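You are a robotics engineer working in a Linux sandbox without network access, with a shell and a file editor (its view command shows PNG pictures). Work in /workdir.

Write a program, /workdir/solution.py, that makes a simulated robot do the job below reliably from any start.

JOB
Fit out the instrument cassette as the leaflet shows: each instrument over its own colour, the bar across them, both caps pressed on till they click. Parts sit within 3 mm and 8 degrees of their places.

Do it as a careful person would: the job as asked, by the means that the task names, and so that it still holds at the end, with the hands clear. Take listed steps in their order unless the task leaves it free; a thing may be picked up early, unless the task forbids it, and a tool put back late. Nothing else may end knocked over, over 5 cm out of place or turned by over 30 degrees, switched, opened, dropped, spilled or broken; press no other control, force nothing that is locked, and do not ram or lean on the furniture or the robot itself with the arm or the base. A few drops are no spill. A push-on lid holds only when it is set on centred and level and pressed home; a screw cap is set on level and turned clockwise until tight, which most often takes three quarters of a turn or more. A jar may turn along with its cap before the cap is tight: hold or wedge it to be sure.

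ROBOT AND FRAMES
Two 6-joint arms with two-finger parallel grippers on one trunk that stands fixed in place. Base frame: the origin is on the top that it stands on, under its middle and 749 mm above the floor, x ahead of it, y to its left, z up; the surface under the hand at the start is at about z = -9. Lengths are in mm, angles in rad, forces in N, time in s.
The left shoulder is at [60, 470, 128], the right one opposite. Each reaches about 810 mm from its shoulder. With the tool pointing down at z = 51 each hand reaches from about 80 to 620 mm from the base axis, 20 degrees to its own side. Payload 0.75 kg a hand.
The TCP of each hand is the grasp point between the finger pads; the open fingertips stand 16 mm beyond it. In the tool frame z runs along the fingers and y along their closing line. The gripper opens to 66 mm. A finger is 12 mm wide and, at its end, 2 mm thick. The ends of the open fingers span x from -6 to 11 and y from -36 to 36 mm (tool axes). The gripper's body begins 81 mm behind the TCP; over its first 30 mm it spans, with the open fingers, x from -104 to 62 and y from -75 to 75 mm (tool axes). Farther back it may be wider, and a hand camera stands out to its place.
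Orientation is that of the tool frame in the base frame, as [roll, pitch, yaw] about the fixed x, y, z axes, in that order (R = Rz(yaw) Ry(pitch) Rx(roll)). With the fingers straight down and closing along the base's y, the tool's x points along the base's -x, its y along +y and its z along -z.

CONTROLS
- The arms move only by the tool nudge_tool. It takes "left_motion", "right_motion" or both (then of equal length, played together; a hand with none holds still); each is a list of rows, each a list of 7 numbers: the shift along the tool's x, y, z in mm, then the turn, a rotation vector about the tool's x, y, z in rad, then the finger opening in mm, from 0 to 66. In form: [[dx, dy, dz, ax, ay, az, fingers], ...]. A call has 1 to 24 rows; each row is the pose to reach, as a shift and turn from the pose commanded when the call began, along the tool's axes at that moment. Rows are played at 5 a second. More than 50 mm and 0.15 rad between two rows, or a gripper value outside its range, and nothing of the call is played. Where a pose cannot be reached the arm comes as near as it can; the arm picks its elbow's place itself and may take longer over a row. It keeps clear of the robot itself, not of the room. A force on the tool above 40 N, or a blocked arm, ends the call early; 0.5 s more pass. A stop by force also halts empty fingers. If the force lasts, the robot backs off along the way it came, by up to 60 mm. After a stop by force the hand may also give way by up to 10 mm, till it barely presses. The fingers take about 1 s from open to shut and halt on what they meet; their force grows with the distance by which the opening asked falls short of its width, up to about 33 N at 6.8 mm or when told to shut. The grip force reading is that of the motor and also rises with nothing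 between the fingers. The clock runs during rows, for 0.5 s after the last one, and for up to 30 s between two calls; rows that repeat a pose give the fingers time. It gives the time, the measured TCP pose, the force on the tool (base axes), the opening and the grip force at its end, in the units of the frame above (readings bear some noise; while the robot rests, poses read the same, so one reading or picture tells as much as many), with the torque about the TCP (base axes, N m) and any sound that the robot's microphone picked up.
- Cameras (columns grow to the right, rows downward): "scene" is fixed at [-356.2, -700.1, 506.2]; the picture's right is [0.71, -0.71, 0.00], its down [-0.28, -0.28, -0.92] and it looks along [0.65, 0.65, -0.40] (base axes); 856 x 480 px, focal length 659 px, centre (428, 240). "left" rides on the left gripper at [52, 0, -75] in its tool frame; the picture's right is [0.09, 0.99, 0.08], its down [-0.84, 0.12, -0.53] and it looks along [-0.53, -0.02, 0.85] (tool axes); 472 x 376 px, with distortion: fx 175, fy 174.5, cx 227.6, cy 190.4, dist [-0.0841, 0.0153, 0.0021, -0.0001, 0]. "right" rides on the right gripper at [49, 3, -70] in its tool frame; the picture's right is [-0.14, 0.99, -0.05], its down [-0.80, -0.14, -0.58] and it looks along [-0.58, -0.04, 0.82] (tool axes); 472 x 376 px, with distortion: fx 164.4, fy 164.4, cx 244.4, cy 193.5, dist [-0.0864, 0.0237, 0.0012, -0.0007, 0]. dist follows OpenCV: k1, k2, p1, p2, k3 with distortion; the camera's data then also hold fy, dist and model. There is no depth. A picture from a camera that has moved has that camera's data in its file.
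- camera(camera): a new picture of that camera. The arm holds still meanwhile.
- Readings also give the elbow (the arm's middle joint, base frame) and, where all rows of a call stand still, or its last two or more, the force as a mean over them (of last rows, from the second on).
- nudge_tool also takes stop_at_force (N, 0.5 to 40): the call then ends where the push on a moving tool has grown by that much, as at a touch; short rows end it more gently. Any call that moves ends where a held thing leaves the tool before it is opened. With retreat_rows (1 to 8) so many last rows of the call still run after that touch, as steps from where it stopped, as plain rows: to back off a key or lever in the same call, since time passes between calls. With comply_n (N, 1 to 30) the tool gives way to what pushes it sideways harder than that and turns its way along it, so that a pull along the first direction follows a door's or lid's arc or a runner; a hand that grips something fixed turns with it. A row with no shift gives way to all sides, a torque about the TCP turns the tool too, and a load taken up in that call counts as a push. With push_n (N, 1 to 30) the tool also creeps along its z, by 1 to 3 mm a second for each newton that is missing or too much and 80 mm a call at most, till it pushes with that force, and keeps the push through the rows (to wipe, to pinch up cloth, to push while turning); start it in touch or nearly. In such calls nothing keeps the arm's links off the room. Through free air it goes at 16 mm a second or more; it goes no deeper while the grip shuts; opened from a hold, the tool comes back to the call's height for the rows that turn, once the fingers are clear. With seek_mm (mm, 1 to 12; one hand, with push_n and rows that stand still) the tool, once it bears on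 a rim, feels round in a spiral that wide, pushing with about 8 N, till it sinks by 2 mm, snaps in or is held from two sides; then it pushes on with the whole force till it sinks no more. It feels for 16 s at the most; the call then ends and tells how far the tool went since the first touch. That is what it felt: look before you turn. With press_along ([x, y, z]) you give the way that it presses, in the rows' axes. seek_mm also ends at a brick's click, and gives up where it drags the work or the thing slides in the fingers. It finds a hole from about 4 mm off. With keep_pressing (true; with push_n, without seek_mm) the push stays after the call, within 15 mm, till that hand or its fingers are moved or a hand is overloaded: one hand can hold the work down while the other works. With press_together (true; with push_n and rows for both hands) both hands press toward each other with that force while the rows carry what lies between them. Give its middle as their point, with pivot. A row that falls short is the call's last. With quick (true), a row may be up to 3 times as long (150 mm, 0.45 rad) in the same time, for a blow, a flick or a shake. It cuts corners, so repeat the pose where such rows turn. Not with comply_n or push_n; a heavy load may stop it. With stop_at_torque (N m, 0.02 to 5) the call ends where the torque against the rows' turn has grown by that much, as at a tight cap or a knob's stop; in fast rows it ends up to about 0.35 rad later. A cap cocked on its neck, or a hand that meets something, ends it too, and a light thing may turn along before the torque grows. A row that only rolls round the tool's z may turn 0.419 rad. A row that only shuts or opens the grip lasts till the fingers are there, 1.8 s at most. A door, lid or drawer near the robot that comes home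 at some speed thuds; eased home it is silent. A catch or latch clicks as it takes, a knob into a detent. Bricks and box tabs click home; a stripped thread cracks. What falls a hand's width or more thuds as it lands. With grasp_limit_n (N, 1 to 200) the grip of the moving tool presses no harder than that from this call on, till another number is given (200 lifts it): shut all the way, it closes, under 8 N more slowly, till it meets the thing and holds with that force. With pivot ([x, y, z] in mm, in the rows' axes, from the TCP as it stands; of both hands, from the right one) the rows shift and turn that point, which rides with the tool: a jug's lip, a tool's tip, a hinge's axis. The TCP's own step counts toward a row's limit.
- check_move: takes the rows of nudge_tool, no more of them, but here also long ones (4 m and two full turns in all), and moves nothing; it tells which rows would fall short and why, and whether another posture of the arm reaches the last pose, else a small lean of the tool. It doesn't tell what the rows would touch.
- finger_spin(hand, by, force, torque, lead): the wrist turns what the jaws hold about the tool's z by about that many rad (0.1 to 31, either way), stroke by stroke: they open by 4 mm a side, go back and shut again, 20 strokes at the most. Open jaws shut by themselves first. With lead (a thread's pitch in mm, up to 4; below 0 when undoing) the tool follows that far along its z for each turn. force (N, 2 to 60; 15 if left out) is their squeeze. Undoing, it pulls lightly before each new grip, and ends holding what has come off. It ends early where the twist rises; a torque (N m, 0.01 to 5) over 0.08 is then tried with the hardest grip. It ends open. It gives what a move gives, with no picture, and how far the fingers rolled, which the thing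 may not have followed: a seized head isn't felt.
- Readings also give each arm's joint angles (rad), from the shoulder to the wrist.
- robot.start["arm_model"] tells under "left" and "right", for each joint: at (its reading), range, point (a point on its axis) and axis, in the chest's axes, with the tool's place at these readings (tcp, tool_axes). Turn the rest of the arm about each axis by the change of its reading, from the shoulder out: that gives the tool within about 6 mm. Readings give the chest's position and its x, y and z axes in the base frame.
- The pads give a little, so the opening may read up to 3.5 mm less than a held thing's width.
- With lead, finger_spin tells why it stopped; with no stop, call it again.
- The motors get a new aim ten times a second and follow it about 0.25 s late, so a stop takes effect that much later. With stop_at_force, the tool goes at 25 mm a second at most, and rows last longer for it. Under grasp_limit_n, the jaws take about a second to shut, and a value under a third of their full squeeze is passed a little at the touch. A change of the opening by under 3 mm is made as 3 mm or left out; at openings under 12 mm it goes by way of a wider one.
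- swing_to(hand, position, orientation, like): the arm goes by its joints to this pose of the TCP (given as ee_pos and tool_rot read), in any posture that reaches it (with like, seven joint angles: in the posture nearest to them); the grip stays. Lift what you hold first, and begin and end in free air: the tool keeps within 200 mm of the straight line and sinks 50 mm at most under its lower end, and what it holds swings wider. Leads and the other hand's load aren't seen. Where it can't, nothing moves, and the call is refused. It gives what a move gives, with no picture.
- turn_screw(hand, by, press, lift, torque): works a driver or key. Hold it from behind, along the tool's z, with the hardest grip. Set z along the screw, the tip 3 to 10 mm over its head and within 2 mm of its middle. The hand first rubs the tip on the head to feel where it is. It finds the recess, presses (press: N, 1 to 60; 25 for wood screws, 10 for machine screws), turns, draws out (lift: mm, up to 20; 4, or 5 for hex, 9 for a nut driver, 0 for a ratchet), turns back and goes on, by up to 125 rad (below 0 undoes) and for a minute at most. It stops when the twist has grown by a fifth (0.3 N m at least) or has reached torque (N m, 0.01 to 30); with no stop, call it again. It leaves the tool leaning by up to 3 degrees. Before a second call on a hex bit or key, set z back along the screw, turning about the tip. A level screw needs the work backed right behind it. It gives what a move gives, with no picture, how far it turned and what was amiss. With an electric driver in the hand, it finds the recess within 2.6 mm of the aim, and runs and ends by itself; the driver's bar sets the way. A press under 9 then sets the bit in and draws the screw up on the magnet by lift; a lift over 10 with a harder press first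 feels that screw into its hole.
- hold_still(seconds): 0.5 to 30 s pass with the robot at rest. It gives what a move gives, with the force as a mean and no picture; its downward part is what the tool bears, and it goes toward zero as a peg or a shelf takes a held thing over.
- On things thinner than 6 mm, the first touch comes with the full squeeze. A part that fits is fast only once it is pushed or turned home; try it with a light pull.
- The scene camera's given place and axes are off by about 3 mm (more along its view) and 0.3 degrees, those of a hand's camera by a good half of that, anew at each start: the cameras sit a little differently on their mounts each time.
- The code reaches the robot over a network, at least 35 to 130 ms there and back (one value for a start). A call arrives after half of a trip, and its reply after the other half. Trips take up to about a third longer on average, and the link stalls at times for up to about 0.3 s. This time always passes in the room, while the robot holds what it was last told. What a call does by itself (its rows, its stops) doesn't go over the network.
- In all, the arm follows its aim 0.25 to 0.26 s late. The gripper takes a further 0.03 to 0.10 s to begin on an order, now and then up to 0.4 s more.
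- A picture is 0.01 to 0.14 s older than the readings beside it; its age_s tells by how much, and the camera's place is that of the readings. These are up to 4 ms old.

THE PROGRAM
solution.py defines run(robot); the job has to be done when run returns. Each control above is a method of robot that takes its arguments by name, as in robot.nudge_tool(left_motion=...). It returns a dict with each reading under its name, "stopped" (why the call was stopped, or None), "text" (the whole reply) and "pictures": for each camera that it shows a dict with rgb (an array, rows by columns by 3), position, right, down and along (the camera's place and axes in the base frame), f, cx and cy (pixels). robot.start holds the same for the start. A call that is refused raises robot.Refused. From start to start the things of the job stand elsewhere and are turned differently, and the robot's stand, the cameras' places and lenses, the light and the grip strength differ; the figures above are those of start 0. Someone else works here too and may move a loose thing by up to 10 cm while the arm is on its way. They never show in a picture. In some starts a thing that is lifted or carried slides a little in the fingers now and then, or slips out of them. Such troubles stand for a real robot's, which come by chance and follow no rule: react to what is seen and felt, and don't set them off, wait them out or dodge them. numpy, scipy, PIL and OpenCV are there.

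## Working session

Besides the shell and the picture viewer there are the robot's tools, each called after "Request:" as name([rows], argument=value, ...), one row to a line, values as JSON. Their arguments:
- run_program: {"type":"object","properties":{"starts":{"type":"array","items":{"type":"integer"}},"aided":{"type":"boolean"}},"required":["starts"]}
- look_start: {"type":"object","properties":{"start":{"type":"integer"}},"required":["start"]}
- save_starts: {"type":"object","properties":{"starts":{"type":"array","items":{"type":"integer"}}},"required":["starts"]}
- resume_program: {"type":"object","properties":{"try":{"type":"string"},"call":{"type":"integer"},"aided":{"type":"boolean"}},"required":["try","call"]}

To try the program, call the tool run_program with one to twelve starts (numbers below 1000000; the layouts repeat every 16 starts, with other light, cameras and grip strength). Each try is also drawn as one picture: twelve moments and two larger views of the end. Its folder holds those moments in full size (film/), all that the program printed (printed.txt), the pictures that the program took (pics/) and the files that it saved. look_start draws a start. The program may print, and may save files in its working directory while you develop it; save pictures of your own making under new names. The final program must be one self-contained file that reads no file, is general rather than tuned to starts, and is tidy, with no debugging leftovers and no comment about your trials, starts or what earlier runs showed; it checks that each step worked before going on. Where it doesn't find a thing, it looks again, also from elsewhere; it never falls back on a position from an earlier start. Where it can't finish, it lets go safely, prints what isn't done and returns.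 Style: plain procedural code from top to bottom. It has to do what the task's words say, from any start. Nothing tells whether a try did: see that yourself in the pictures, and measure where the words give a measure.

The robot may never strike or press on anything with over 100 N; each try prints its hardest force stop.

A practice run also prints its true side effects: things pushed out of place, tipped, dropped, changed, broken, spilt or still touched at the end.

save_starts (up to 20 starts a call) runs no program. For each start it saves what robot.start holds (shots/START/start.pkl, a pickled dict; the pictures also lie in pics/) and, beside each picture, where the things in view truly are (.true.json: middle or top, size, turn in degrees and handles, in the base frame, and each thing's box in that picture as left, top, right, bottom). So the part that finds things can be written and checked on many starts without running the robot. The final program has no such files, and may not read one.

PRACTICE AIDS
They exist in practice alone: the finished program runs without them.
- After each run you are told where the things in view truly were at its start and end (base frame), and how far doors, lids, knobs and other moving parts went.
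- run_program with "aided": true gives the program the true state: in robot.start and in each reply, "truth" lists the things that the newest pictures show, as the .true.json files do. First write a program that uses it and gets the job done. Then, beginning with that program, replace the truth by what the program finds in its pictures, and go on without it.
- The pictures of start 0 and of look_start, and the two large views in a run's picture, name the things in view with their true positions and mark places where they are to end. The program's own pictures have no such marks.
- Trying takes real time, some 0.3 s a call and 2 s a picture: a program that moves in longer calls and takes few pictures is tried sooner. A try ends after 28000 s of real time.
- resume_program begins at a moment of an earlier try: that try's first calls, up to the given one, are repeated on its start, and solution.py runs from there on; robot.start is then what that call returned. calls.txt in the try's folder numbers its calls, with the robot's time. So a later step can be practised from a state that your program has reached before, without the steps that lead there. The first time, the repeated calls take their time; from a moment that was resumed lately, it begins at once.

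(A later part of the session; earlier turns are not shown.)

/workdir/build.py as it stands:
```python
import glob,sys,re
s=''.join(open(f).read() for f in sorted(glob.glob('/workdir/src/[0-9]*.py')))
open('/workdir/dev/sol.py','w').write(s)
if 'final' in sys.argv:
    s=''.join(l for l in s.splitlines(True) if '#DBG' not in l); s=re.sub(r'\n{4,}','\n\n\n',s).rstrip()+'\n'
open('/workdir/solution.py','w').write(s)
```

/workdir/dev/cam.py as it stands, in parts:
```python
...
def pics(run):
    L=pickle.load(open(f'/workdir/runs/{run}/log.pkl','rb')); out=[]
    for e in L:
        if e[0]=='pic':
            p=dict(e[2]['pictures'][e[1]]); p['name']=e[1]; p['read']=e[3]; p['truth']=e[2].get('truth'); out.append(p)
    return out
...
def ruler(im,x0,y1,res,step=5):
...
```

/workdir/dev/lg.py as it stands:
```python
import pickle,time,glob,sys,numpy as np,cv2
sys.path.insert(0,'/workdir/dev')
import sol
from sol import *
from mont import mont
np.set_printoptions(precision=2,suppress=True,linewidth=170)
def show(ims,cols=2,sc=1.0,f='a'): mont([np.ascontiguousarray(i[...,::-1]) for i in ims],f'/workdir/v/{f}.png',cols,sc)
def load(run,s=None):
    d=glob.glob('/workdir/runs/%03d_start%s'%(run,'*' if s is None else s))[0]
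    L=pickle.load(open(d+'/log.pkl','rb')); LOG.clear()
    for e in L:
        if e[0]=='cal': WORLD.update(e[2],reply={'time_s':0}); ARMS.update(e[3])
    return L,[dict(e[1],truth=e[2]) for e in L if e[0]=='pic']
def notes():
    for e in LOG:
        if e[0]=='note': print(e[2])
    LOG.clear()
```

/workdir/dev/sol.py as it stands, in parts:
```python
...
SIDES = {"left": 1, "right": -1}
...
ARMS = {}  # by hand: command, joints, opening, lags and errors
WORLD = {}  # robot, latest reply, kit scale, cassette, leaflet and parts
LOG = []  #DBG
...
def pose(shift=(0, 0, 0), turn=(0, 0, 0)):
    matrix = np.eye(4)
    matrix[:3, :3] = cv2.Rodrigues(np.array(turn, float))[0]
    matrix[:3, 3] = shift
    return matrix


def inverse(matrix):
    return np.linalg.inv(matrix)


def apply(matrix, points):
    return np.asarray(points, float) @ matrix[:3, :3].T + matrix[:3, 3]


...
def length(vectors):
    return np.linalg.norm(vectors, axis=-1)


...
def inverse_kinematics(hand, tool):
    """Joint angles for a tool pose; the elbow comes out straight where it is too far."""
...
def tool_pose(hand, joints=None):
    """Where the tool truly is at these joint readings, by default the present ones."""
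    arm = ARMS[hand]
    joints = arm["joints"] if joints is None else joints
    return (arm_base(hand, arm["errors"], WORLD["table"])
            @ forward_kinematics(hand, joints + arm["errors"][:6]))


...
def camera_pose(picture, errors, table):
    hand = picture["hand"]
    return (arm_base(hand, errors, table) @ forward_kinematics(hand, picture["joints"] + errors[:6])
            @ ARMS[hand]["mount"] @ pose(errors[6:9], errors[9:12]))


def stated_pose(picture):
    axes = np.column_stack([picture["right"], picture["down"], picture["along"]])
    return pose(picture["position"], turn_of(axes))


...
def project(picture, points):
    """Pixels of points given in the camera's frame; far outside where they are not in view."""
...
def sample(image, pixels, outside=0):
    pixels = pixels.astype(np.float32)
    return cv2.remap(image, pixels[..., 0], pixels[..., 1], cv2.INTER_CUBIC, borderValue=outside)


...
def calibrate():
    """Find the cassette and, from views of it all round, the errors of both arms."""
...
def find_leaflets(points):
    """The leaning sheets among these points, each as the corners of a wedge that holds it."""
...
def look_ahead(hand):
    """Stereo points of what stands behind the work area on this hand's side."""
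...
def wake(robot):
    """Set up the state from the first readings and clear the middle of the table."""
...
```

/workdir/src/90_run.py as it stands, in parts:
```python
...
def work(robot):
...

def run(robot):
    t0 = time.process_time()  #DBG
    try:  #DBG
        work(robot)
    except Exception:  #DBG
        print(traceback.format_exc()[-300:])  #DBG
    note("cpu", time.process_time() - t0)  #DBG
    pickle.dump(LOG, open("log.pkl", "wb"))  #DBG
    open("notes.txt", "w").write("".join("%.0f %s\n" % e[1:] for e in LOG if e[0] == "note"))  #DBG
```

```bash
cd /workdir/dev && rm -f ../v/a.png ../v/b.png; cat >> lg.py <<'E'
from cam import ruler
def plane(p,F,x0,x1,y0,y1,res,step=10,gain=1,gamma=1):
    X,Y=np.meshgrid(np.arange(x0,x1,res),np.arange(y1,y0,-res))
    im=sample(p['rgb'],project(p,apply(inverse(p['view'])@F,np.dstack([X,Y,0*X]))))
    im=np.clip((im/255.)**gamma*255*gain,0,255).astype(np.uint8)
    return ruler(im,x0,y1,res,step) if step else im
E
python3 - <<'E'
from lg import *
L,P=load(11); O=[e[1] for e in L if e[0]=='other']; Q=P[-7:]
XZ=np.array([[1,0,0,0],[0,0,1,0],[0,-1,0,0],[0,0,0,1.]]); YZ=np.array([[0,0,1,0],[1,0,0,0],[0,-1,0,0],[0,0,0,1.]])
show([plane(Q[0],O[0]@XZ,-130,100,-30,190,.5,10,1,.6),plane(Q[1],O[1]@YZ,-115,115,-30,190,.5,10,1,.6),plane(Q[2],O[2]@XZ,-130,100,-30,190,.5,10,1,.6),plane(Q[3],O[3]@YZ,-55,55,-25,85,.25,5,1,.6),plane(Q[4],O[4]@XZ,-55,55,-25,85,.25,5,1,.6),Q[3]['rgb']],3)
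w=np.array([e for e in L if e[0]=='leaf'][0][2][0]); a,b,c=w[0],w[2],w[4]; ex=(a-c)/length(a-c); ey=(b-a)-(b-a)@ex*ex; ey/=length(ey)
F=np.eye(4); F[:3]=np.c_[ex,ey,np.cross(ex,ey),a]
show([plane(Q[6],F,-140,-10,10,110,.1,0,1.2,.8)],1,f='b'); print([e[2] for e in L if e[0]=='note' and e[2][:4] in('leaf','clos')])
E
```

```text
['leaflet 454 496 [497.44   0.1    0.58] [-245.89  211.44] 257.56', 'leaflet 30 30 [469.17   0.03   0.54] [-759.29 -573.36] 217.82', 'close [ 502.35 -164.58  102.51] 17.53', 'close [ 496.6  -134.73   87.51] 17.53']
```

View /workdir/v/a.png

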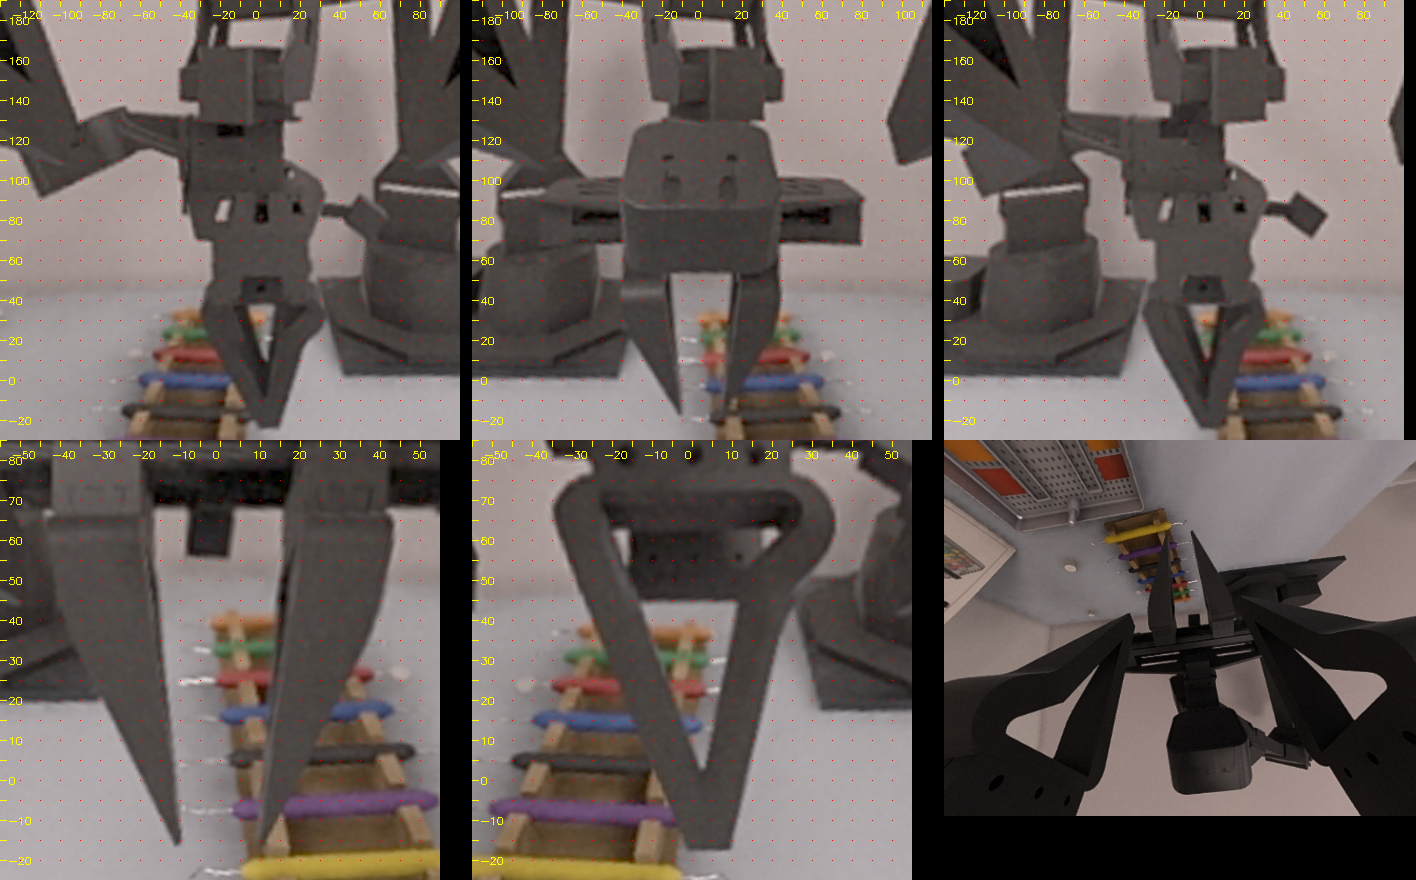

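View /workdir/v/b.png

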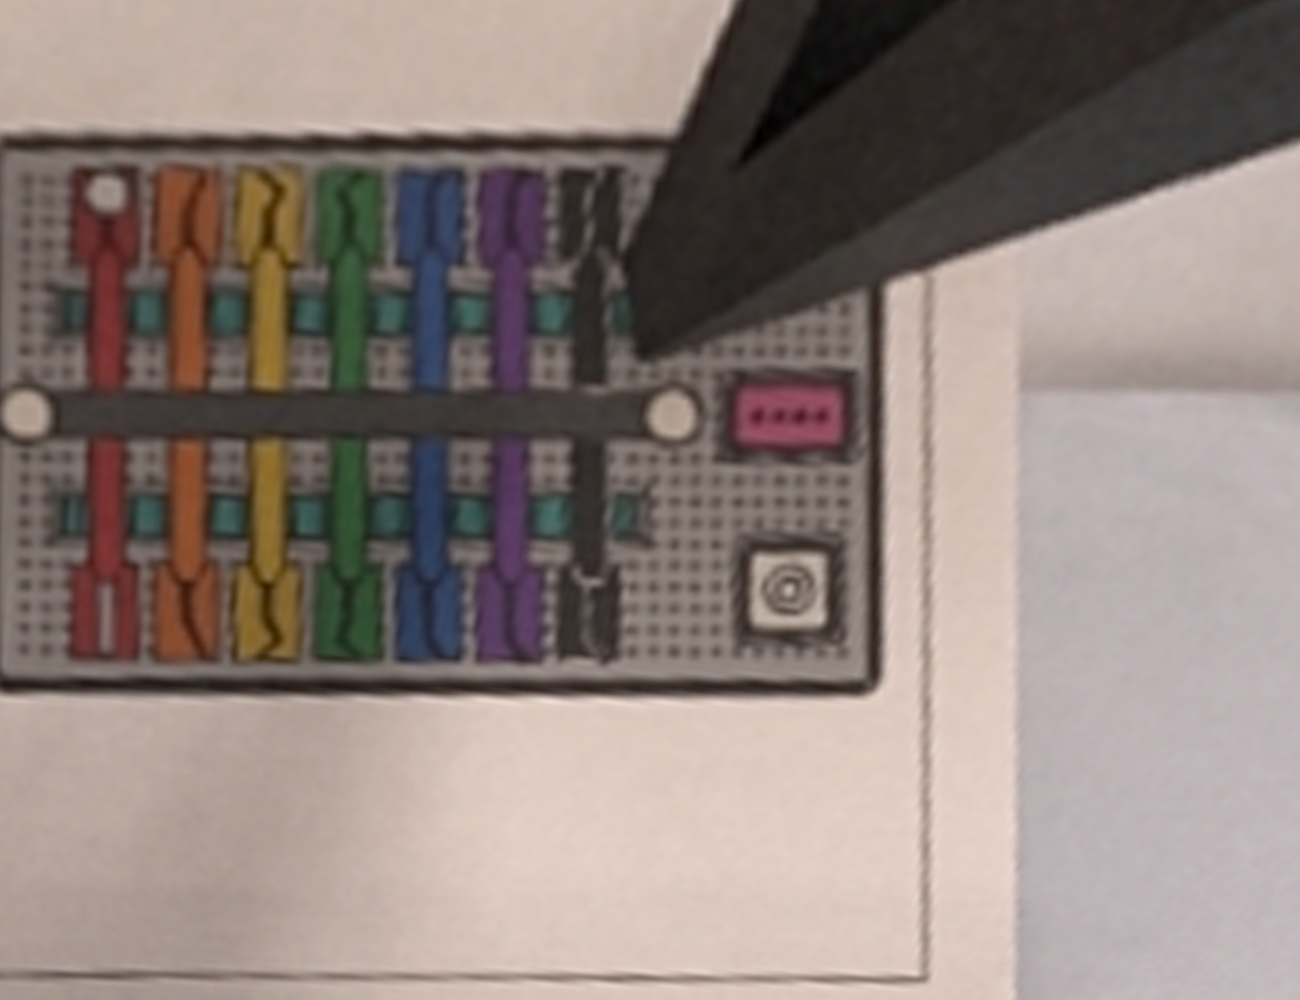

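```bash
cd /workdir/dev && rm -f ../v/a.png; cat >> lg.py <<'E'
def old6():
    load(11); from cam import pics
    P=pics('006_start0')
    for k,p in enumerate(P):
        h=p['hand']=p['name']; p['joints']=inverse_kinematics(h,stated_pose(p)@inverse(ARMS[h]['mount'])); p['view']=camera_pose(p,ARMS[h]['errors'],WORLD['table']); p['tool']=tool_pose(h,p['joints']); p['width']=p['read'][h+'_gripper_width']; p['id']=k
    return P
SIDE=np.array([[1,0,0,0],[0,0,-1,0],[0,1,0,0],[0,0,0,1.]])
def at(x,y,yaw,z=0): return pose((x,y,z),(0,0,np.radians(yaw)))
E
python3 - <<'E'
from lg import *
P=old6()
show([P[i]['rgb'][:200,60:420] for i in (2,4,5,7,8,10,11,13,14,17,19,20)],4,1.1)
E
```

```text
(no output)
```

View /workdir/v/a.png

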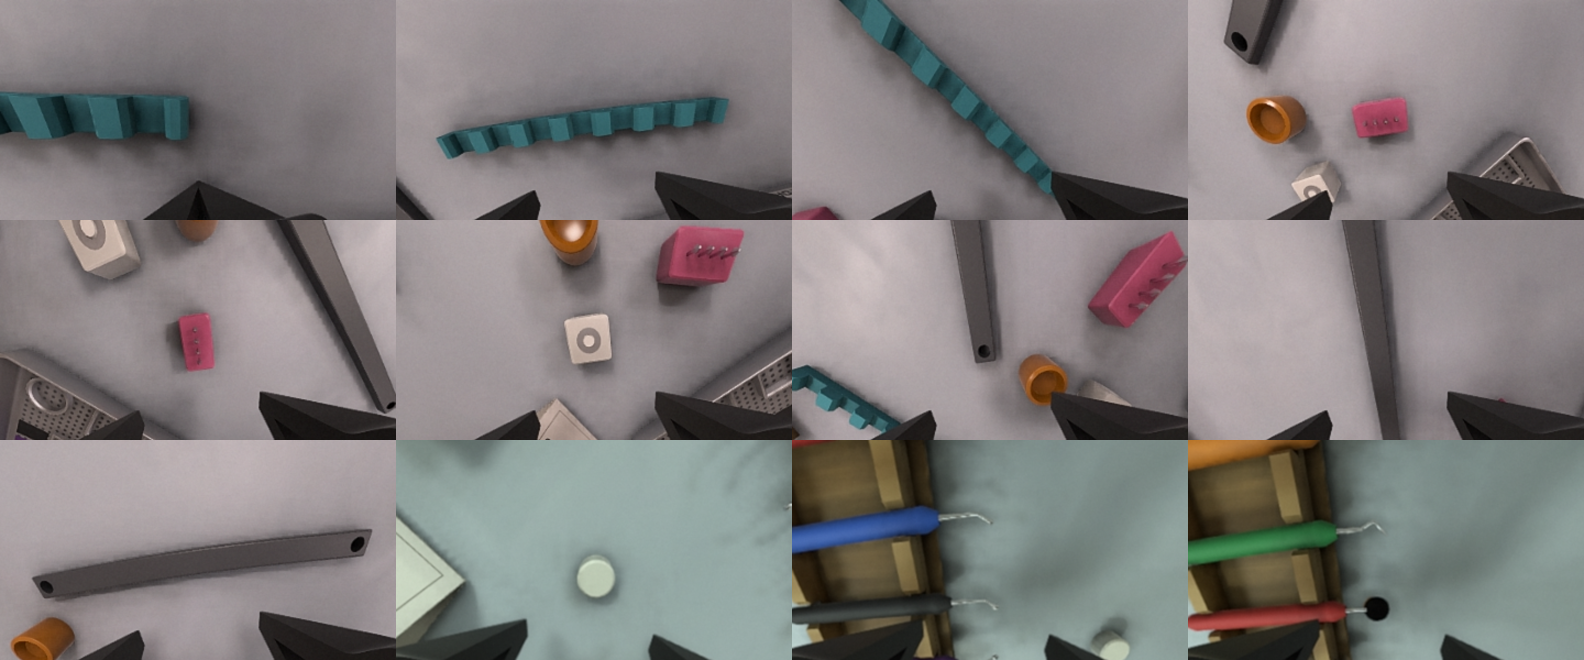

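```bash
cd /workdir/dev && rm -f ../v/a.png; python3 - <<'E'
from lg import *
P=old6()
F=at(184,-121,-99)
ims=[]
for i,sg in((0,1),(5,1),(5,-1),(4,1)):
    ims.append(plane(P[i],F@pose((0,6.6*sg,0))@SIDE,-100,100,-8,30,.16,5,1.3)); print(apply(inverse(F),P[i]['view'][:3,3]))
F=at(418,-399,33)
for i in(12,13):
    c=apply(inverse(F),P[i]['view'][:3,3]); print(c); ims.append(plane(P[i],F@pose((0,6.6*np.sign(c[1]),0))@SIDE,-100,100,-8,30,.16,5,1.3))
show([ims[0],ims[4],ims[5]],1)
E
```

```text
[-94.64  -9.06 117.05]
[ 10.65 -14.16 135.79]
[ 10.65 -14.16 135.79]
[ -5.59 -20.51 136.07]
[-17.43  98.44 145.04]
[-91.2  188.24 133.03]
```

View /workdir/v/a.png

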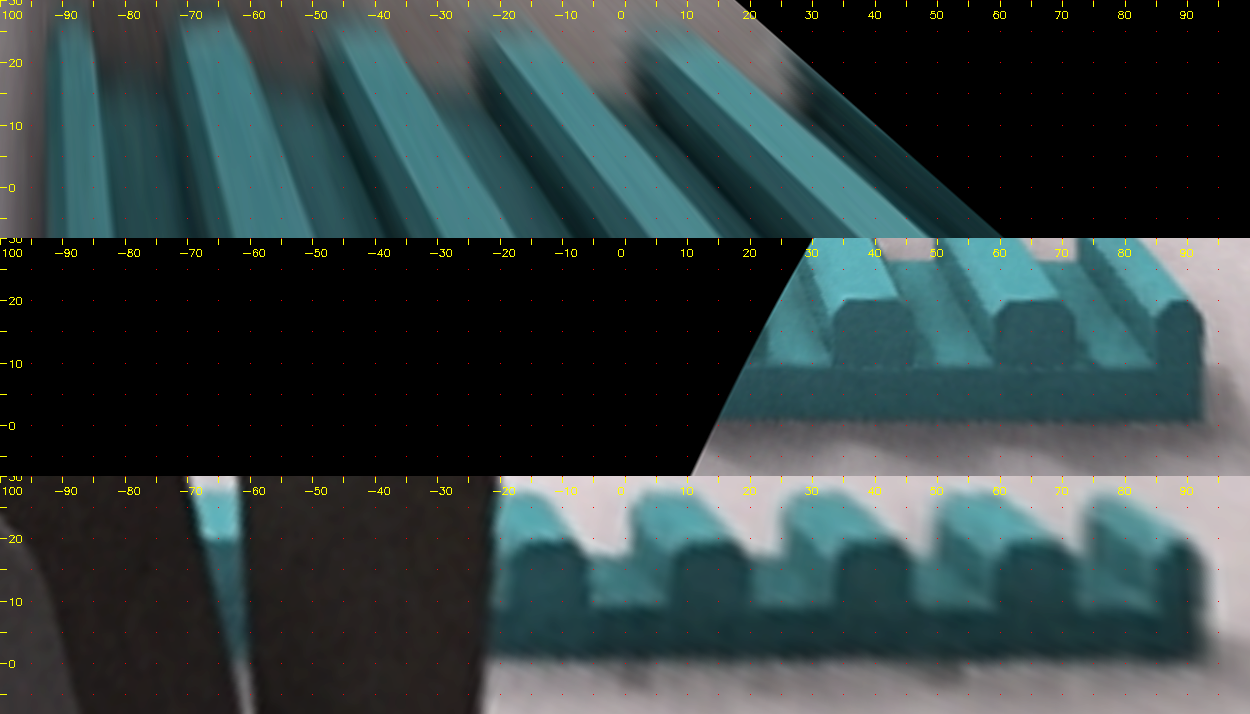

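```bash
cd /workdir && ls src runs && wc -l src/* && cat src/90_run.py | sed -n 14,30p
```

```text
runs:
002_start3
003_start0
004_start0
004_start1
004_start2
004_start3
005_start0
005_start1
005_start2
006_start0
008_start2
008_start4
008_start5
009_start0
009_start2
009_start4
009_start7
010_start0
011_start0

src:
00_head.py
10_geometry.py
20_motion.py
30_camera.py
40_cassette.py
50_obstacles.py
80_start.py
90_run.py
   50 src/00_head.py
  100 src/10_geometry.py
   89 src/20_motion.py
   52 src/30_camera.py
  180 src/40_cassette.py
   55 src/50_obstacles.py
   15 src/80_start.py
   54 src/90_run.py
  595 total

def work(robot):
    wake(robot)
    calibrate()
    print(LOG[-4][2])
    pts = np.vstack([look_ahead(h) for h in SIDES])
    wedges = find_leaflets(pts); LOG.append(("leaf", pts, wedges))
    if abs(WORLD["cassette"][0, 3] - 374) < 12 and WORLD["cassette"][1, 3] < 30:
        note("fingers")
        follow("left", [pointing_down((250, 130, 140), 0)], opening=20)
        R = pose(turn=(0, 0, np.pi / 2)) @ pointing_down((0, 0, 0), lean=(-0.95, 0))
        at = lambda y, z: pose((250, y, z) - apply(R, ARMS["right"]["mount"][:3, 3])) @ R
        follow("right", [at(-120, 290)])
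        for yaw in (0, -np.pi / 2, -np.pi):
            follow("left", [pointing_down((250, 130, 140), yaw)], opening=20); look("right"); LOG.append(("other", tool_pose("left")))
        follow("left", [pose((250, 130, 140), (0, 0, -np.pi / 2)) @ pointing_down((0, 0, 0), 0, (-0.7, 0))], opening=20)
        R = pose(turn=(0, 0, np.pi / 2)) @ pointing_down((0, 0, 0), lean=(-0.7, 0))
```

```bash
cd /workdir/src && python3 - <<'E'
s=open('90_run.py').read()
a=s.index('def work(robot)'); b=s.index('def run(robot)')
s='''def work(robot):
    wake(robot)
    calibrate()
    print(LOG[-4][2])
    pts = np.vstack([look_ahead(h) for h in SIDES])
    wedges = find_leaflets(pts); LOG.append(("leaf", pts, wedges))
'''+open('/workdir/dev/survey_snip.txt').read()+'\n\n'+s[b:]
open('90_run.py','w').write(s)
E
cd .. && python3 build.py
```

```text
(no output)
```

Request:
run_program(starts=[1,3,4,9,10,11,12,14], aided=true)

```text
start 1: the program ran to its end; ended at 152 s after 89 calls; force stops 0; side effects: none; picture: runs/012_start1/film.png
truly, at the start (base frame, mm): instrument comb middle [97.0, 139.0, 1.0], turned 24.0 degrees; instrument comb middle [210.0, -183.0, 1.0], turned 34.0 degrees; red mirror middle [276.0, 499.0, 10.0], turned -89.0 degrees; orange probe middle [276.0, 540.0, 10.0], turned -89.0 degrees; yellow explorer middle [283.0, 292.0, 10.0], turned 91.0 degrees; green scaler middle [281.0, 332.0, 10.0], turned -89.0 degrees; blue plugger middle [279.0, 416.0, 10.0], turned -89.0 degrees; purple burnisher middle [281.0, 375.0, 10.0], turned -89.0 degrees; black excavator middle [278.0, 458.0, 10.0], turned -89.0 degrees; dappen pot middle [146.0, -39.0, 7.0], turned 90.0 degrees; bur holder middle [69.0, -224.0, 11.0], turned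 -45.0 degrees; pellet dispenser middle [304.0, -250.0, 7.0], turned -59.0 degrees; hold-down bar middle [210.0, -107.0, -4.0], turned 12.0 degrees; bar cap middle [385.0, 607.0, -2.0], turned 96.0 degrees; bar cap middle [142.0, 579.0, -2.0], turned 1.0 degrees; model premolar middle [395.0, -491.0, 20.0], turned -84.0 degrees
truly, at the end (base frame, mm): instrument comb middle [97.0, 139.0, 1.0], turned 24.0 degrees; instrument comb middle [210.0, -183.0, 1.0], turned 34.0 degrees; red mirror middle [276.0, 499.0, 10.0], turned -89.0 degrees; orange probe middle [276.0, 540.0, 10.0], turned -89.0 degrees; yellow explorer middle [283.0, 292.0, 10.0], turned 91.0 degrees; green scaler middle [281.0, 332.0, 10.0], turned -89.0 degrees; blue plugger middle [279.0, 416.0, 10.0], turned -89.0 degrees; purple burnisher middle [281.0, 375.0, 10.0], turned -89.0 degrees; black excavator middle [278.0, 458.0, 10.0], turned -89.0 degrees; dappen pot middle [146.0, -39.0, 7.0], turned 90.0 degrees; bur holder middle [69.0, -224.0, 11.0], turned -45.0 degrees; pellet dispenser middle [304.0, -250.0, 7.0], turned -59.0 degrees; hold-down bar middle [210.0, -107.0, -4.0], turned 12.0 degrees; bar cap middle [385.0, 607.0, -2.0], turned 96.0 degrees; bar cap middle [142.0, 579.0, -2.0], turned 1.0 degrees; model molar middle [340.0, -442.0, 19.0], turned -84.0 degrees
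misfits [0.74 1.31 0.88 1.68 0.73 0.56 1.14 0.9  0.6  0.46 0.91 0.49 0.97 1.01 1.11 0.37 0.58 1.68] [310.57  93.36   4.  ] -84.65

start 3: the program ran to its end; ended at 146 s after 89 calls; force stops 0; side effects: none; picture: runs/012_start3/film.png
truly, at the start (base frame, mm): instrument comb middle [351.0, -366.0, 9.0], turned -177.0 degrees; instrument comb middle [175.0, -315.0, 9.0], turned 2.0 degrees; red mirror middle [318.0, 378.0, 17.0], turned -112.0 degrees; orange probe middle [350.0, 540.0, 18.0], turned -109.0 degrees; yellow explorer middle [270.0, 309.0, 18.0], turned 71.0 degrees; green scaler middle [309.0, 424.0, 18.0], turned -109.0 degrees; blue plugger middle [336.0, 502.0, 18.0], turned -109.0 degrees; purple burnisher middle [322.0, 464.0, 18.0], turned -109.0 degrees; black excavator middle [282.0, 347.0, 18.0], turned -109.0 degrees; dappen pot middle [176.0, -133.0, 15.0], turned 163.0 degrees; bur holder middle [165.0, -204.0, 19.0], turned 17.0 degrees; pellet dispenser middle [393.0, -183.0, 15.0], turned 41.0 degrees; hold-down bar middle [390.0, -278.0, 4.0], turned -11.0 degrees; bar cap middle [497.0, 35.0, 6.0], turned -37.0 degrees; bar cap middle [225.0, 218.0, 6.0], turned -88.0 degrees; instrument cassette middle [358.0, 60.0, 22.0], turned -92.0 degrees
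truly, at the end (base frame, mm): instrument comb middle [351.0, -366.0, 9.0], turned -177.0 degrees; instrument comb middle [175.0, -315.0, 9.0], turned 2.0 degrees; red mirror middle [318.0, 378.0, 17.0], turned -112.0 degrees; orange probe middle [350.0, 540.0, 18.0], turned -109.0 degrees; yellow explorer middle [270.0, 309.0, 18.0], turned 71.0 degrees; green scaler middle [309.0, 424.0, 18.0], turned -109.0 degrees; blue plugger middle [336.0, 502.0, 18.0], turned -109.0 degrees; purple burnisher middle [322.0, 464.0, 18.0], turned -109.0 degrees; black excavator middle [282.0, 347.0, 18.0], turned -109.0 degrees; dappen pot middle [176.0, -133.0, 15.0], turned 163.0 degrees; bur holder middle [165.0, -204.0, 19.0], turned 17.0 degrees; pellet dispenser middle [393.0, -183.0, 15.0], turned 41.0 degrees; hold-down bar middle [390.0, -278.0, 4.0], turned -11.0 degrees; bar cap middle [497.0, 35.0, 6.0], turned -37.0 degrees; bar cap middle [225.0, 218.0, 6.0], turned -88.0 degrees; instrument rest middle [309.0, 424.0, 11.0], turned -109.0 degrees
misfits [0.55 0.62 1.12 1.92 1.2  1.06 0.71 0.53 2.45 1.01 0.53 0.43 1.25 0.43 0.63 1.14 0.91 1.56] [358.87  59.72   4.  ] -91.66

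start 4: the program ran to its end; ended at 144 s after 89 calls; force stops 0; side effects: none; picture: runs/012_start4/film.png
truly, at the start (base frame, mm): instrument comb middle [472.0, 12.0, 9.0], turned 89.0 degrees; instrument comb middle [133.0, -9.0, 9.0], turned 93.0 degrees; red mirror middle [278.0, 406.0, 18.0], turned -109.0 degrees; orange probe middle [252.0, 329.0, 18.0], turned -109.0 degrees; yellow explorer middle [239.0, 290.0, 18.0], turned 71.0 degrees; green scaler middle [292.0, 444.0, 18.0], turned -109.0 degrees; blue plugger middle [319.0, 520.0, 18.0], turned -109.0 degrees; purple burnisher middle [266.0, 366.0, 18.0], turned -109.0 degrees; black excavator middle [305.0, 482.0, 18.0], turned -109.0 degrees; dappen pot middle [297.0, -167.0, 15.0], turned 92.0 degrees; bur holder middle [524.0, -360.0, 19.0], turned 105.0 degrees; pellet dispenser middle [353.0, -372.0, 15.0], turned -91.0 degrees; hold-down bar middle [362.0, -236.0, 5.0], turned 29.0 degrees; bar cap middle [521.0, 540.0, 6.0], turned 24.0 degrees; bar cap middle [402.0, 309.0, 6.0], turned 106.0 degrees; instrument cassette middle [350.0, 64.0, 22.0], turned -89.0 degrees
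truly, at the end (base frame, mm): instrument comb middle [472.0, 12.0, 9.0], turned 89.0 degrees; instrument comb middle [133.0, -9.0, 9.0], turned 93.0 degrees; red mirror middle [278.0, 406.0, 18.0], turned -109.0 degrees; orange probe middle [252.0, 329.0, 18.0], turned -109.0 degrees; yellow explorer middle [239.0, 290.0, 18.0], turned 71.0 degrees; green scaler middle [292.0, 444.0, 18.0], turned -109.0 degrees; blue plugger middle [319.0, 520.0, 18.0], turned -109.0 degrees; purple burnisher middle [266.0, 366.0, 18.0], turned -109.0 degrees; black excavator middle [305.0, 482.0, 18.0], turned -109.0 degrees; dappen pot middle [297.0, -167.0, 15.0], turned 92.0 degrees; bur holder middle [524.0, -360.0, 19.0], turned 105.0 degrees; pellet dispenser middle [353.0, -372.0, 15.0], turned -91.0 degrees; hold-down bar middle [362.0, -236.0, 5.0], turned 29.0 degrees; bar cap middle [521.0, 540.0, 6.0], turned 24.0 degrees; bar cap middle [402.0, 309.0, 6.0], turned 106.0 degrees; model molar middle [329.0, -472.0, 30.0], turned -89.0 degrees
misfits [0.95 0.99 0.89 0.88 0.7  0.51 0.48 0.64 2.57 0.96 0.87 0.91 0.73 0.5  0.69 0.52 0.93 1.47] [352.29  62.87   4.  ] -89.21

start 9: the program ran to its end; ended at 152 s after 89 calls; force stops 0; side effects: none; picture: runs/012_start9/film.png
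truly, at the start (base frame, mm): instrument comb middle [176.0, 8.0, 8.0], turned -113.0 degrees; instrument comb middle [255.0, -180.0, 8.0], turned -47.0 degrees; red mirror middle [349.0, 271.0, 17.0], turned 99.0 degrees; orange probe middle [317.0, 465.0, 17.0], turned -81.0 degrees; yellow explorer middle [353.0, 234.0, 17.0], turned 99.0 degrees; green scaler middle [329.0, 388.0, 17.0], turned -81.0 degrees; blue plugger middle [335.0, 350.0, 17.0], turned -81.0 degrees; purple burnisher middle [323.0, 427.0, 17.0], turned -81.0 degrees; black excavator middle [343.0, 310.0, 17.0], turned 99.0 degrees; dappen pot middle [230.0, -368.0, 14.0], turned 156.0 degrees; bur holder middle [393.0, -392.0, 18.0], turned -117.0 degrees; pellet dispenser middle [509.0, -291.0, 14.0], turned 42.0 degrees; hold-down bar middle [296.0, -290.0, 4.0], turned -10.0 degrees; bar cap middle [493.0, -30.0, 6.0], turned 19.0 degrees; instrument cassette middle [385.0, 12.0, 21.0], turned -96.0 degrees; instrument rest middle [335.0, 350.0, 10.0], turned -81.0 degrees
truly, at the end (base frame, mm): instrument comb middle [176.0, 8.0, 8.0], turned -113.0 degrees; instrument comb middle [255.0, -180.0, 8.0], turned -47.0 degrees; red mirror middle [349.0, 271.0, 17.0], turned 99.0 degrees; orange probe middle [317.0, 465.0, 17.0], turned -81.0 degrees; yellow explorer middle [353.0, 234.0, 17.0], turned 99.0 degrees; green scaler middle [329.0, 388.0, 17.0], turned -81.0 degrees; blue plugger middle [335.0, 350.0, 17.0], turned -81.0 degrees; purple burnisher middle [323.0, 427.0, 17.0], turned -81.0 degrees; black excavator middle [343.0, 310.0, 17.0], turned 99.0 degrees; dappen pot middle [230.0, -368.0, 14.0], turned 156.0 degrees; bur holder middle [393.0, -392.0, 18.0],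 turned -117.0 degrees; pellet dispenser middle [509.0, -291.0, 14.0], turned 42.0 degrees; hold-down bar middle [296.0, -290.0, 4.0], turned -10.0 degrees; bar cap middle [493.0, -30.0, 6.0], turned 19.0 degrees; bar cap middle [523.0, 362.0, 6.0], turned 49.0 degrees; instrument rest middle [335.0, 350.0, 10.0], turned -81.0 degrees
misfits [1.3  0.41 0.91 1.6  1.48 0.8  1.46 1.09 1.84 1.59 0.78 1.33 1.66 1.3  0.55 1.44 1.74 1.75] [384.01   6.3    4.  ] -97.22

start 10: the program ran to its end; ended at 144 s after 89 calls; force stops 0; side effects: none; picture: runs/012_start10/film.png
truly, at the start (base frame, mm): instrument comb middle [158.0, 33.0, 5.0], turned -100.0 degrees; instrument comb middle [428.0, -380.0, 5.0], turned -89.0 degrees; red mirror middle [272.0, 324.0, 14.0], turned -118.0 degrees; orange probe middle [253.0, 289.0, 14.0], turned -118.0 degrees; yellow explorer middle [234.0, 253.0, 14.0], turned 62.0 degrees; green scaler middle [347.0, 466.0, 14.0], turned -118.0 degrees; blue plugger middle [310.0, 396.0, 14.0], turned -118.0 degrees; purple burnisher middle [329.0, 431.0, 14.0], turned -118.0 degrees; black excavator middle [291.0, 360.0, 14.0], turned -118.0 degrees; dappen pot middle [505.0, -292.0, 12.0], turned -149.0 degrees; bur holder middle [43.0, -128.0, 15.0], turned 42.0 degrees; pellet dispenser middle [224.0, -365.0, 12.0], turned 105.0 degrees; hold-down bar middle [206.0, -238.0, 1.0], turned -3.0 degrees; bar cap middle [201.0, 502.0, 3.0], turned 55.0 degrees; bar cap middle [394.0, 248.0, 3.0], turned -178.0 degrees; instrument cassette middle [354.0, 31.0, 19.0], turned -94.0 degrees
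truly, at the end (base frame, mm): instrument comb middle [158.0, 33.0, 5.0], turned -100.0 degrees; instrument comb middle [428.0, -380.0, 5.0], turned -89.0 degrees; red mirror middle [272.0, 324.0, 14.0], turned -118.0 degrees; orange probe middle [253.0, 289.0, 14.0], turned -118.0 degrees; yellow explorer middle [234.0, 253.0, 14.0], turned 62.0 degrees; green scaler middle [347.0, 466.0, 14.0], turned -118.0 degrees; blue plugger middle [310.0, 396.0, 14.0], turned -118.0 degrees; purple burnisher middle [329.0, 431.0, 14.0], turned -118.0 degrees; black excavator middle [291.0, 360.0, 14.0], turned -118.0 degrees; dappen pot middle [505.0, -292.0, 12.0], turned -149.0 degrees; bur holder middle [43.0, -128.0, 15.0], turned 42.0 degrees; pellet dispenser middle [224.0, -365.0, 12.0], turned 105.0 degrees; hold-down bar middle [206.0, -238.0, 1.0], turned -3.0 degrees; bar cap middle [201.0, 502.0, 3.0], turned 55.0 degrees; instrument rest middle [291.0, 360.0, 7.0], turned -118.0 degrees; model molar middle [320.0, -508.0, 25.0], turned -93.0 degrees
misfits [0.28 0.93 1.19 2.85 2.02 1.19 1.12 0.71 0.75 1.14 0.72 0.59 1.08 0.98 0.84 1.69 1.06 1.15] [352.16  30.48   4.  ] -93.54

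start 11: the program ran to its end; ended at 148 s after 91 calls; force stops 0; side effects: none; picture: runs/012_start11/film.png
truly, at the start (base frame, mm): instrument comb middle [295.0, -126.0, 2.0], turned -25.0 degrees; instrument comb middle [374.0, -303.0, 2.0], turned 30.0 degrees; red mirror middle [355.0, 403.0, 11.0], turned -51.0 degrees; orange probe middle [251.0, 529.0, 11.0], turned -51.0 degrees; yellow explorer middle [406.0, 339.0, 11.0], turned -51.0 degrees; green scaler middle [380.0, 370.0, 11.0], turned -51.0 degrees; blue plugger middle [277.0, 498.0, 11.0], turned -51.0 degrees; purple burnisher middle [303.0, 467.0, 11.0], turned -51.0 degrees; black excavator middle [329.0, 434.0, 11.0], turned -51.0 degrees; dappen pot middle [203.0, 109.0, 8.0], turned -57.0 degrees; bur holder middle [622.0, -221.0, 12.0], turned -26.0 degrees; pellet dispenser middle [253.0, -327.0, 8.0], turned 45.0 degrees; hold-down bar middle [296.0, -191.0, -2.0], turned -7.0 degrees; bar cap middle [567.0, 286.0, 0.0], turned -1.0 degrees; bar cap middle [554.0, 511.0, 0.0], turned 177.0 degrees; model molar middle [387.0, -467.0, 19.0], turned -92.0 degrees
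truly, at the end (base frame, mm): instrument comb middle [295.0, -126.0, 2.0], turned -25.0 degrees; instrument comb middle [374.0, -303.0, 2.0], turned 30.0 degrees; red mirror middle [355.0, 403.0, 11.0], turned -51.0 degrees; orange probe middle [251.0, 529.0, 11.0], turned -51.0 degrees; yellow explorer middle [406.0, 339.0, 11.0], turned -51.0 degrees; green scaler middle [380.0, 370.0, 11.0], turned -51.0 degrees; blue plugger middle [277.0, 498.0, 11.0], turned -51.0 degrees; purple burnisher middle [303.0, 467.0, 11.0], turned -51.0 degrees; black excavator middle [329.0, 434.0, 11.0], turned -51.0 degrees; dappen pot middle [203.0, 109.0, 8.0], turned -57.0 degrees; bur holder middle [622.0, -221.0, 12.0], turned -26.0 degrees; pellet dispenser middle [253.0, -327.0, 8.0], turned 45.0 degrees; hold-down bar middle [296.0, -191.0, -2.0], turned -7.0 degrees; bar cap middle [567.0, 286.0, 0.0], turned -1.0 degrees; bar cap middle [554.0, 511.0, 0.0], turned 177.0 degrees; model premolar middle [290.0, -463.0, 20.0], turned -92.0 degrees
misfits [1.29 1.94 1.21 2.1  1.27 0.9  0.88 1.57 2.39 4.4  1.15 0.4  0.44 0.34 1.09 0.73 0.98 0.62] [381.31  72.6    4.  ] -92.05

start 12: the program ran to its end; ended at 148 s after 89 calls; force stops 0; side effects: none; picture: runs/012_start12/film.png
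truly, at the start (base frame, mm): instrument comb middle [424.0, -69.0, 8.0], turned 81.0 degrees; instrument comb middle [205.0, -122.0, 8.0], turned 3.0 degrees; red mirror middle [282.0, 354.0, 17.0], turned -101.0 degrees; orange probe middle [311.0, 508.0, 17.0], turned -101.0 degrees; yellow explorer middle [289.0, 392.0, 17.0], turned 79.0 degrees; green scaler middle [297.0, 431.0, 17.0], turned 79.0 degrees; blue plugger middle [275.0, 315.0, 17.0], turned 79.0 degrees; purple burnisher middle [304.0, 469.0, 17.0], turned 79.0 degrees; black excavator middle [267.0, 276.0, 17.0], turned 79.0 degrees; dappen pot middle [220.0, -265.0, 14.0], turned -104.0 degrees; bur holder middle [167.0, -259.0, 18.0], turned -53.0 degrees; pellet dispenser middle [85.0, -329.0, 14.0], turned 74.0 degrees; hold-down bar middle [363.0, -239.0, 4.0], turned -26.0 degrees; bar cap middle [429.0, 246.0, 6.0], turned 146.0 degrees; bar cap middle [564.0, 390.0, 6.0], turned 130.0 degrees; instrument cassette middle [308.0, 79.0, 21.0], turned -92.0 degrees
truly, at the end (base frame, mm): instrument comb middle [424.0, -69.0, 8.0], turned 81.0 degrees; instrument comb middle [205.0, -122.0, 8.0], turned 3.0 degrees; red mirror middle [282.0, 354.0, 17.0], turned -101.0 degrees; orange probe middle [311.0, 508.0, 17.0], turned -101.0 degrees; yellow explorer middle [289.0, 392.0, 17.0], turned 79.0 degrees; green scaler middle [297.0, 431.0, 17.0], turned 79.0 degrees; blue plugger middle [275.0, 315.0, 17.0], turned 79.0 degrees; purple burnisher middle [304.0, 469.0, 17.0], turned 79.0 degrees; black excavator middle [267.0, 276.0, 17.0], turned 79.0 degrees; dappen pot middle [220.0, -265.0, 14.0], turned -104.0 degrees; bur holder middle [167.0, -259.0, 18.0], turned -53.0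 degrees; pellet dispenser middle [85.0, -329.0, 14.0], turned 74.0 degrees; hold-down bar middle [363.0, -239.0, 4.0], turned -26.0 degrees; bar cap middle [429.0, 246.0, 6.0], turned 146.0 degrees; bar cap middle [564.0, 390.0, 6.0], turned 130.0 degrees; model premolar middle [262.0, -384.0, 27.0], turned -147.0 degrees
misfits [0.41 2.18 2.08 1.83 0.74 1.05 0.53 0.87 1.73 1.6  1.77 0.71 0.29 1.38 1.02 0.88 0.57 0.85] [313.59  77.45   4.  ] -91.59

start 14: the program ran to its end; ended at 152 s after 89 calls; force stops 0; side effects: none; picture: runs/012_start14/film.png
truly, at the start (base frame, mm): instrument comb middle [167.0, -26.0, 9.0], turned 107.0 degrees; instrument comb middle [366.0, -93.0, 9.0], turned 24.0 degrees; red mirror middle [395.0, 436.0, 18.0], turned -85.0 degrees; orange probe middle [379.0, 593.0, 18.0], turned -85.0 degrees; yellow explorer middle [401.0, 357.0, 18.0], turned 95.0 degrees; green scaler middle [398.0, 396.0, 18.0], turned -85.0 degrees; blue plugger middle [387.0, 515.0, 18.0], turned -85.0 degrees; purple burnisher middle [383.0, 554.0, 18.0], turned -85.0 degrees; black excavator middle [391.0, 475.0, 18.0], turned -85.0 degrees; dappen pot middle [505.0, -173.0, 15.0], turned 161.0 degrees; bur holder middle [395.0, -305.0, 19.0], turned -176.0 degrees; pellet dispenser middle [513.0, -262.0, 15.0], turned 112.0 degrees; hold-down bar middle [337.0, -237.0, 5.0], turned -17.0 degrees; bar cap middle [508.0, 180.0, 7.0], turned -2.0 degrees; bar cap middle [579.0, 390.0, 7.0], turned -48.0 degrees; instrument cassette middle [392.0, 109.0, 22.0], turned -92.0 degrees
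truly, at the end (base frame, mm): instrument comb middle [167.0, -26.0, 9.0], turned 107.0 degrees; instrument comb middle [366.0, -93.0, 9.0], turned 24.0 degrees; red mirror middle [395.0, 436.0, 18.0], turned -85.0 degrees; orange probe middle [379.0, 593.0, 18.0], turned -85.0 degrees; yellow explorer middle [401.0, 357.0, 18.0], turned 95.0 degrees; green scaler middle [398.0, 396.0, 18.0], turned -85.0 degrees; blue plugger middle [387.0, 515.0, 18.0], turned -85.0 degrees; purple burnisher middle [383.0, 554.0, 18.0], turned -85.0 degrees; black excavator middle [391.0, 475.0, 18.0], turned -85.0 degrees; dappen pot middle [505.0, -173.0, 15.0], turned 161.0 degrees; bur holder middle [395.0, -305.0, 19.0], turned -176.0 degrees; pellet dispenser middle [513.0, -262.0, 15.0], turned 112.0 degrees; hold-down bar middle [337.0, -237.0, 5.0], turned -17.0 degrees; bar cap middle [579.0, 390.0, 7.0], turned -48.0 degrees; model premolar middle [298.0, -426.0, 29.0], turned -92.0 degrees; model molar middle [348.0, -428.0, 28.0], turned -92.0 degrees
misfits [3.88 0.96 0.75 1.17 0.72 0.62 0.66 0.89 1.45 4.65 1.31 1.2  0.86 0.89 0.86 1.03 2.74 1.19] [391.91 105.98   4.  ] -92.25
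```

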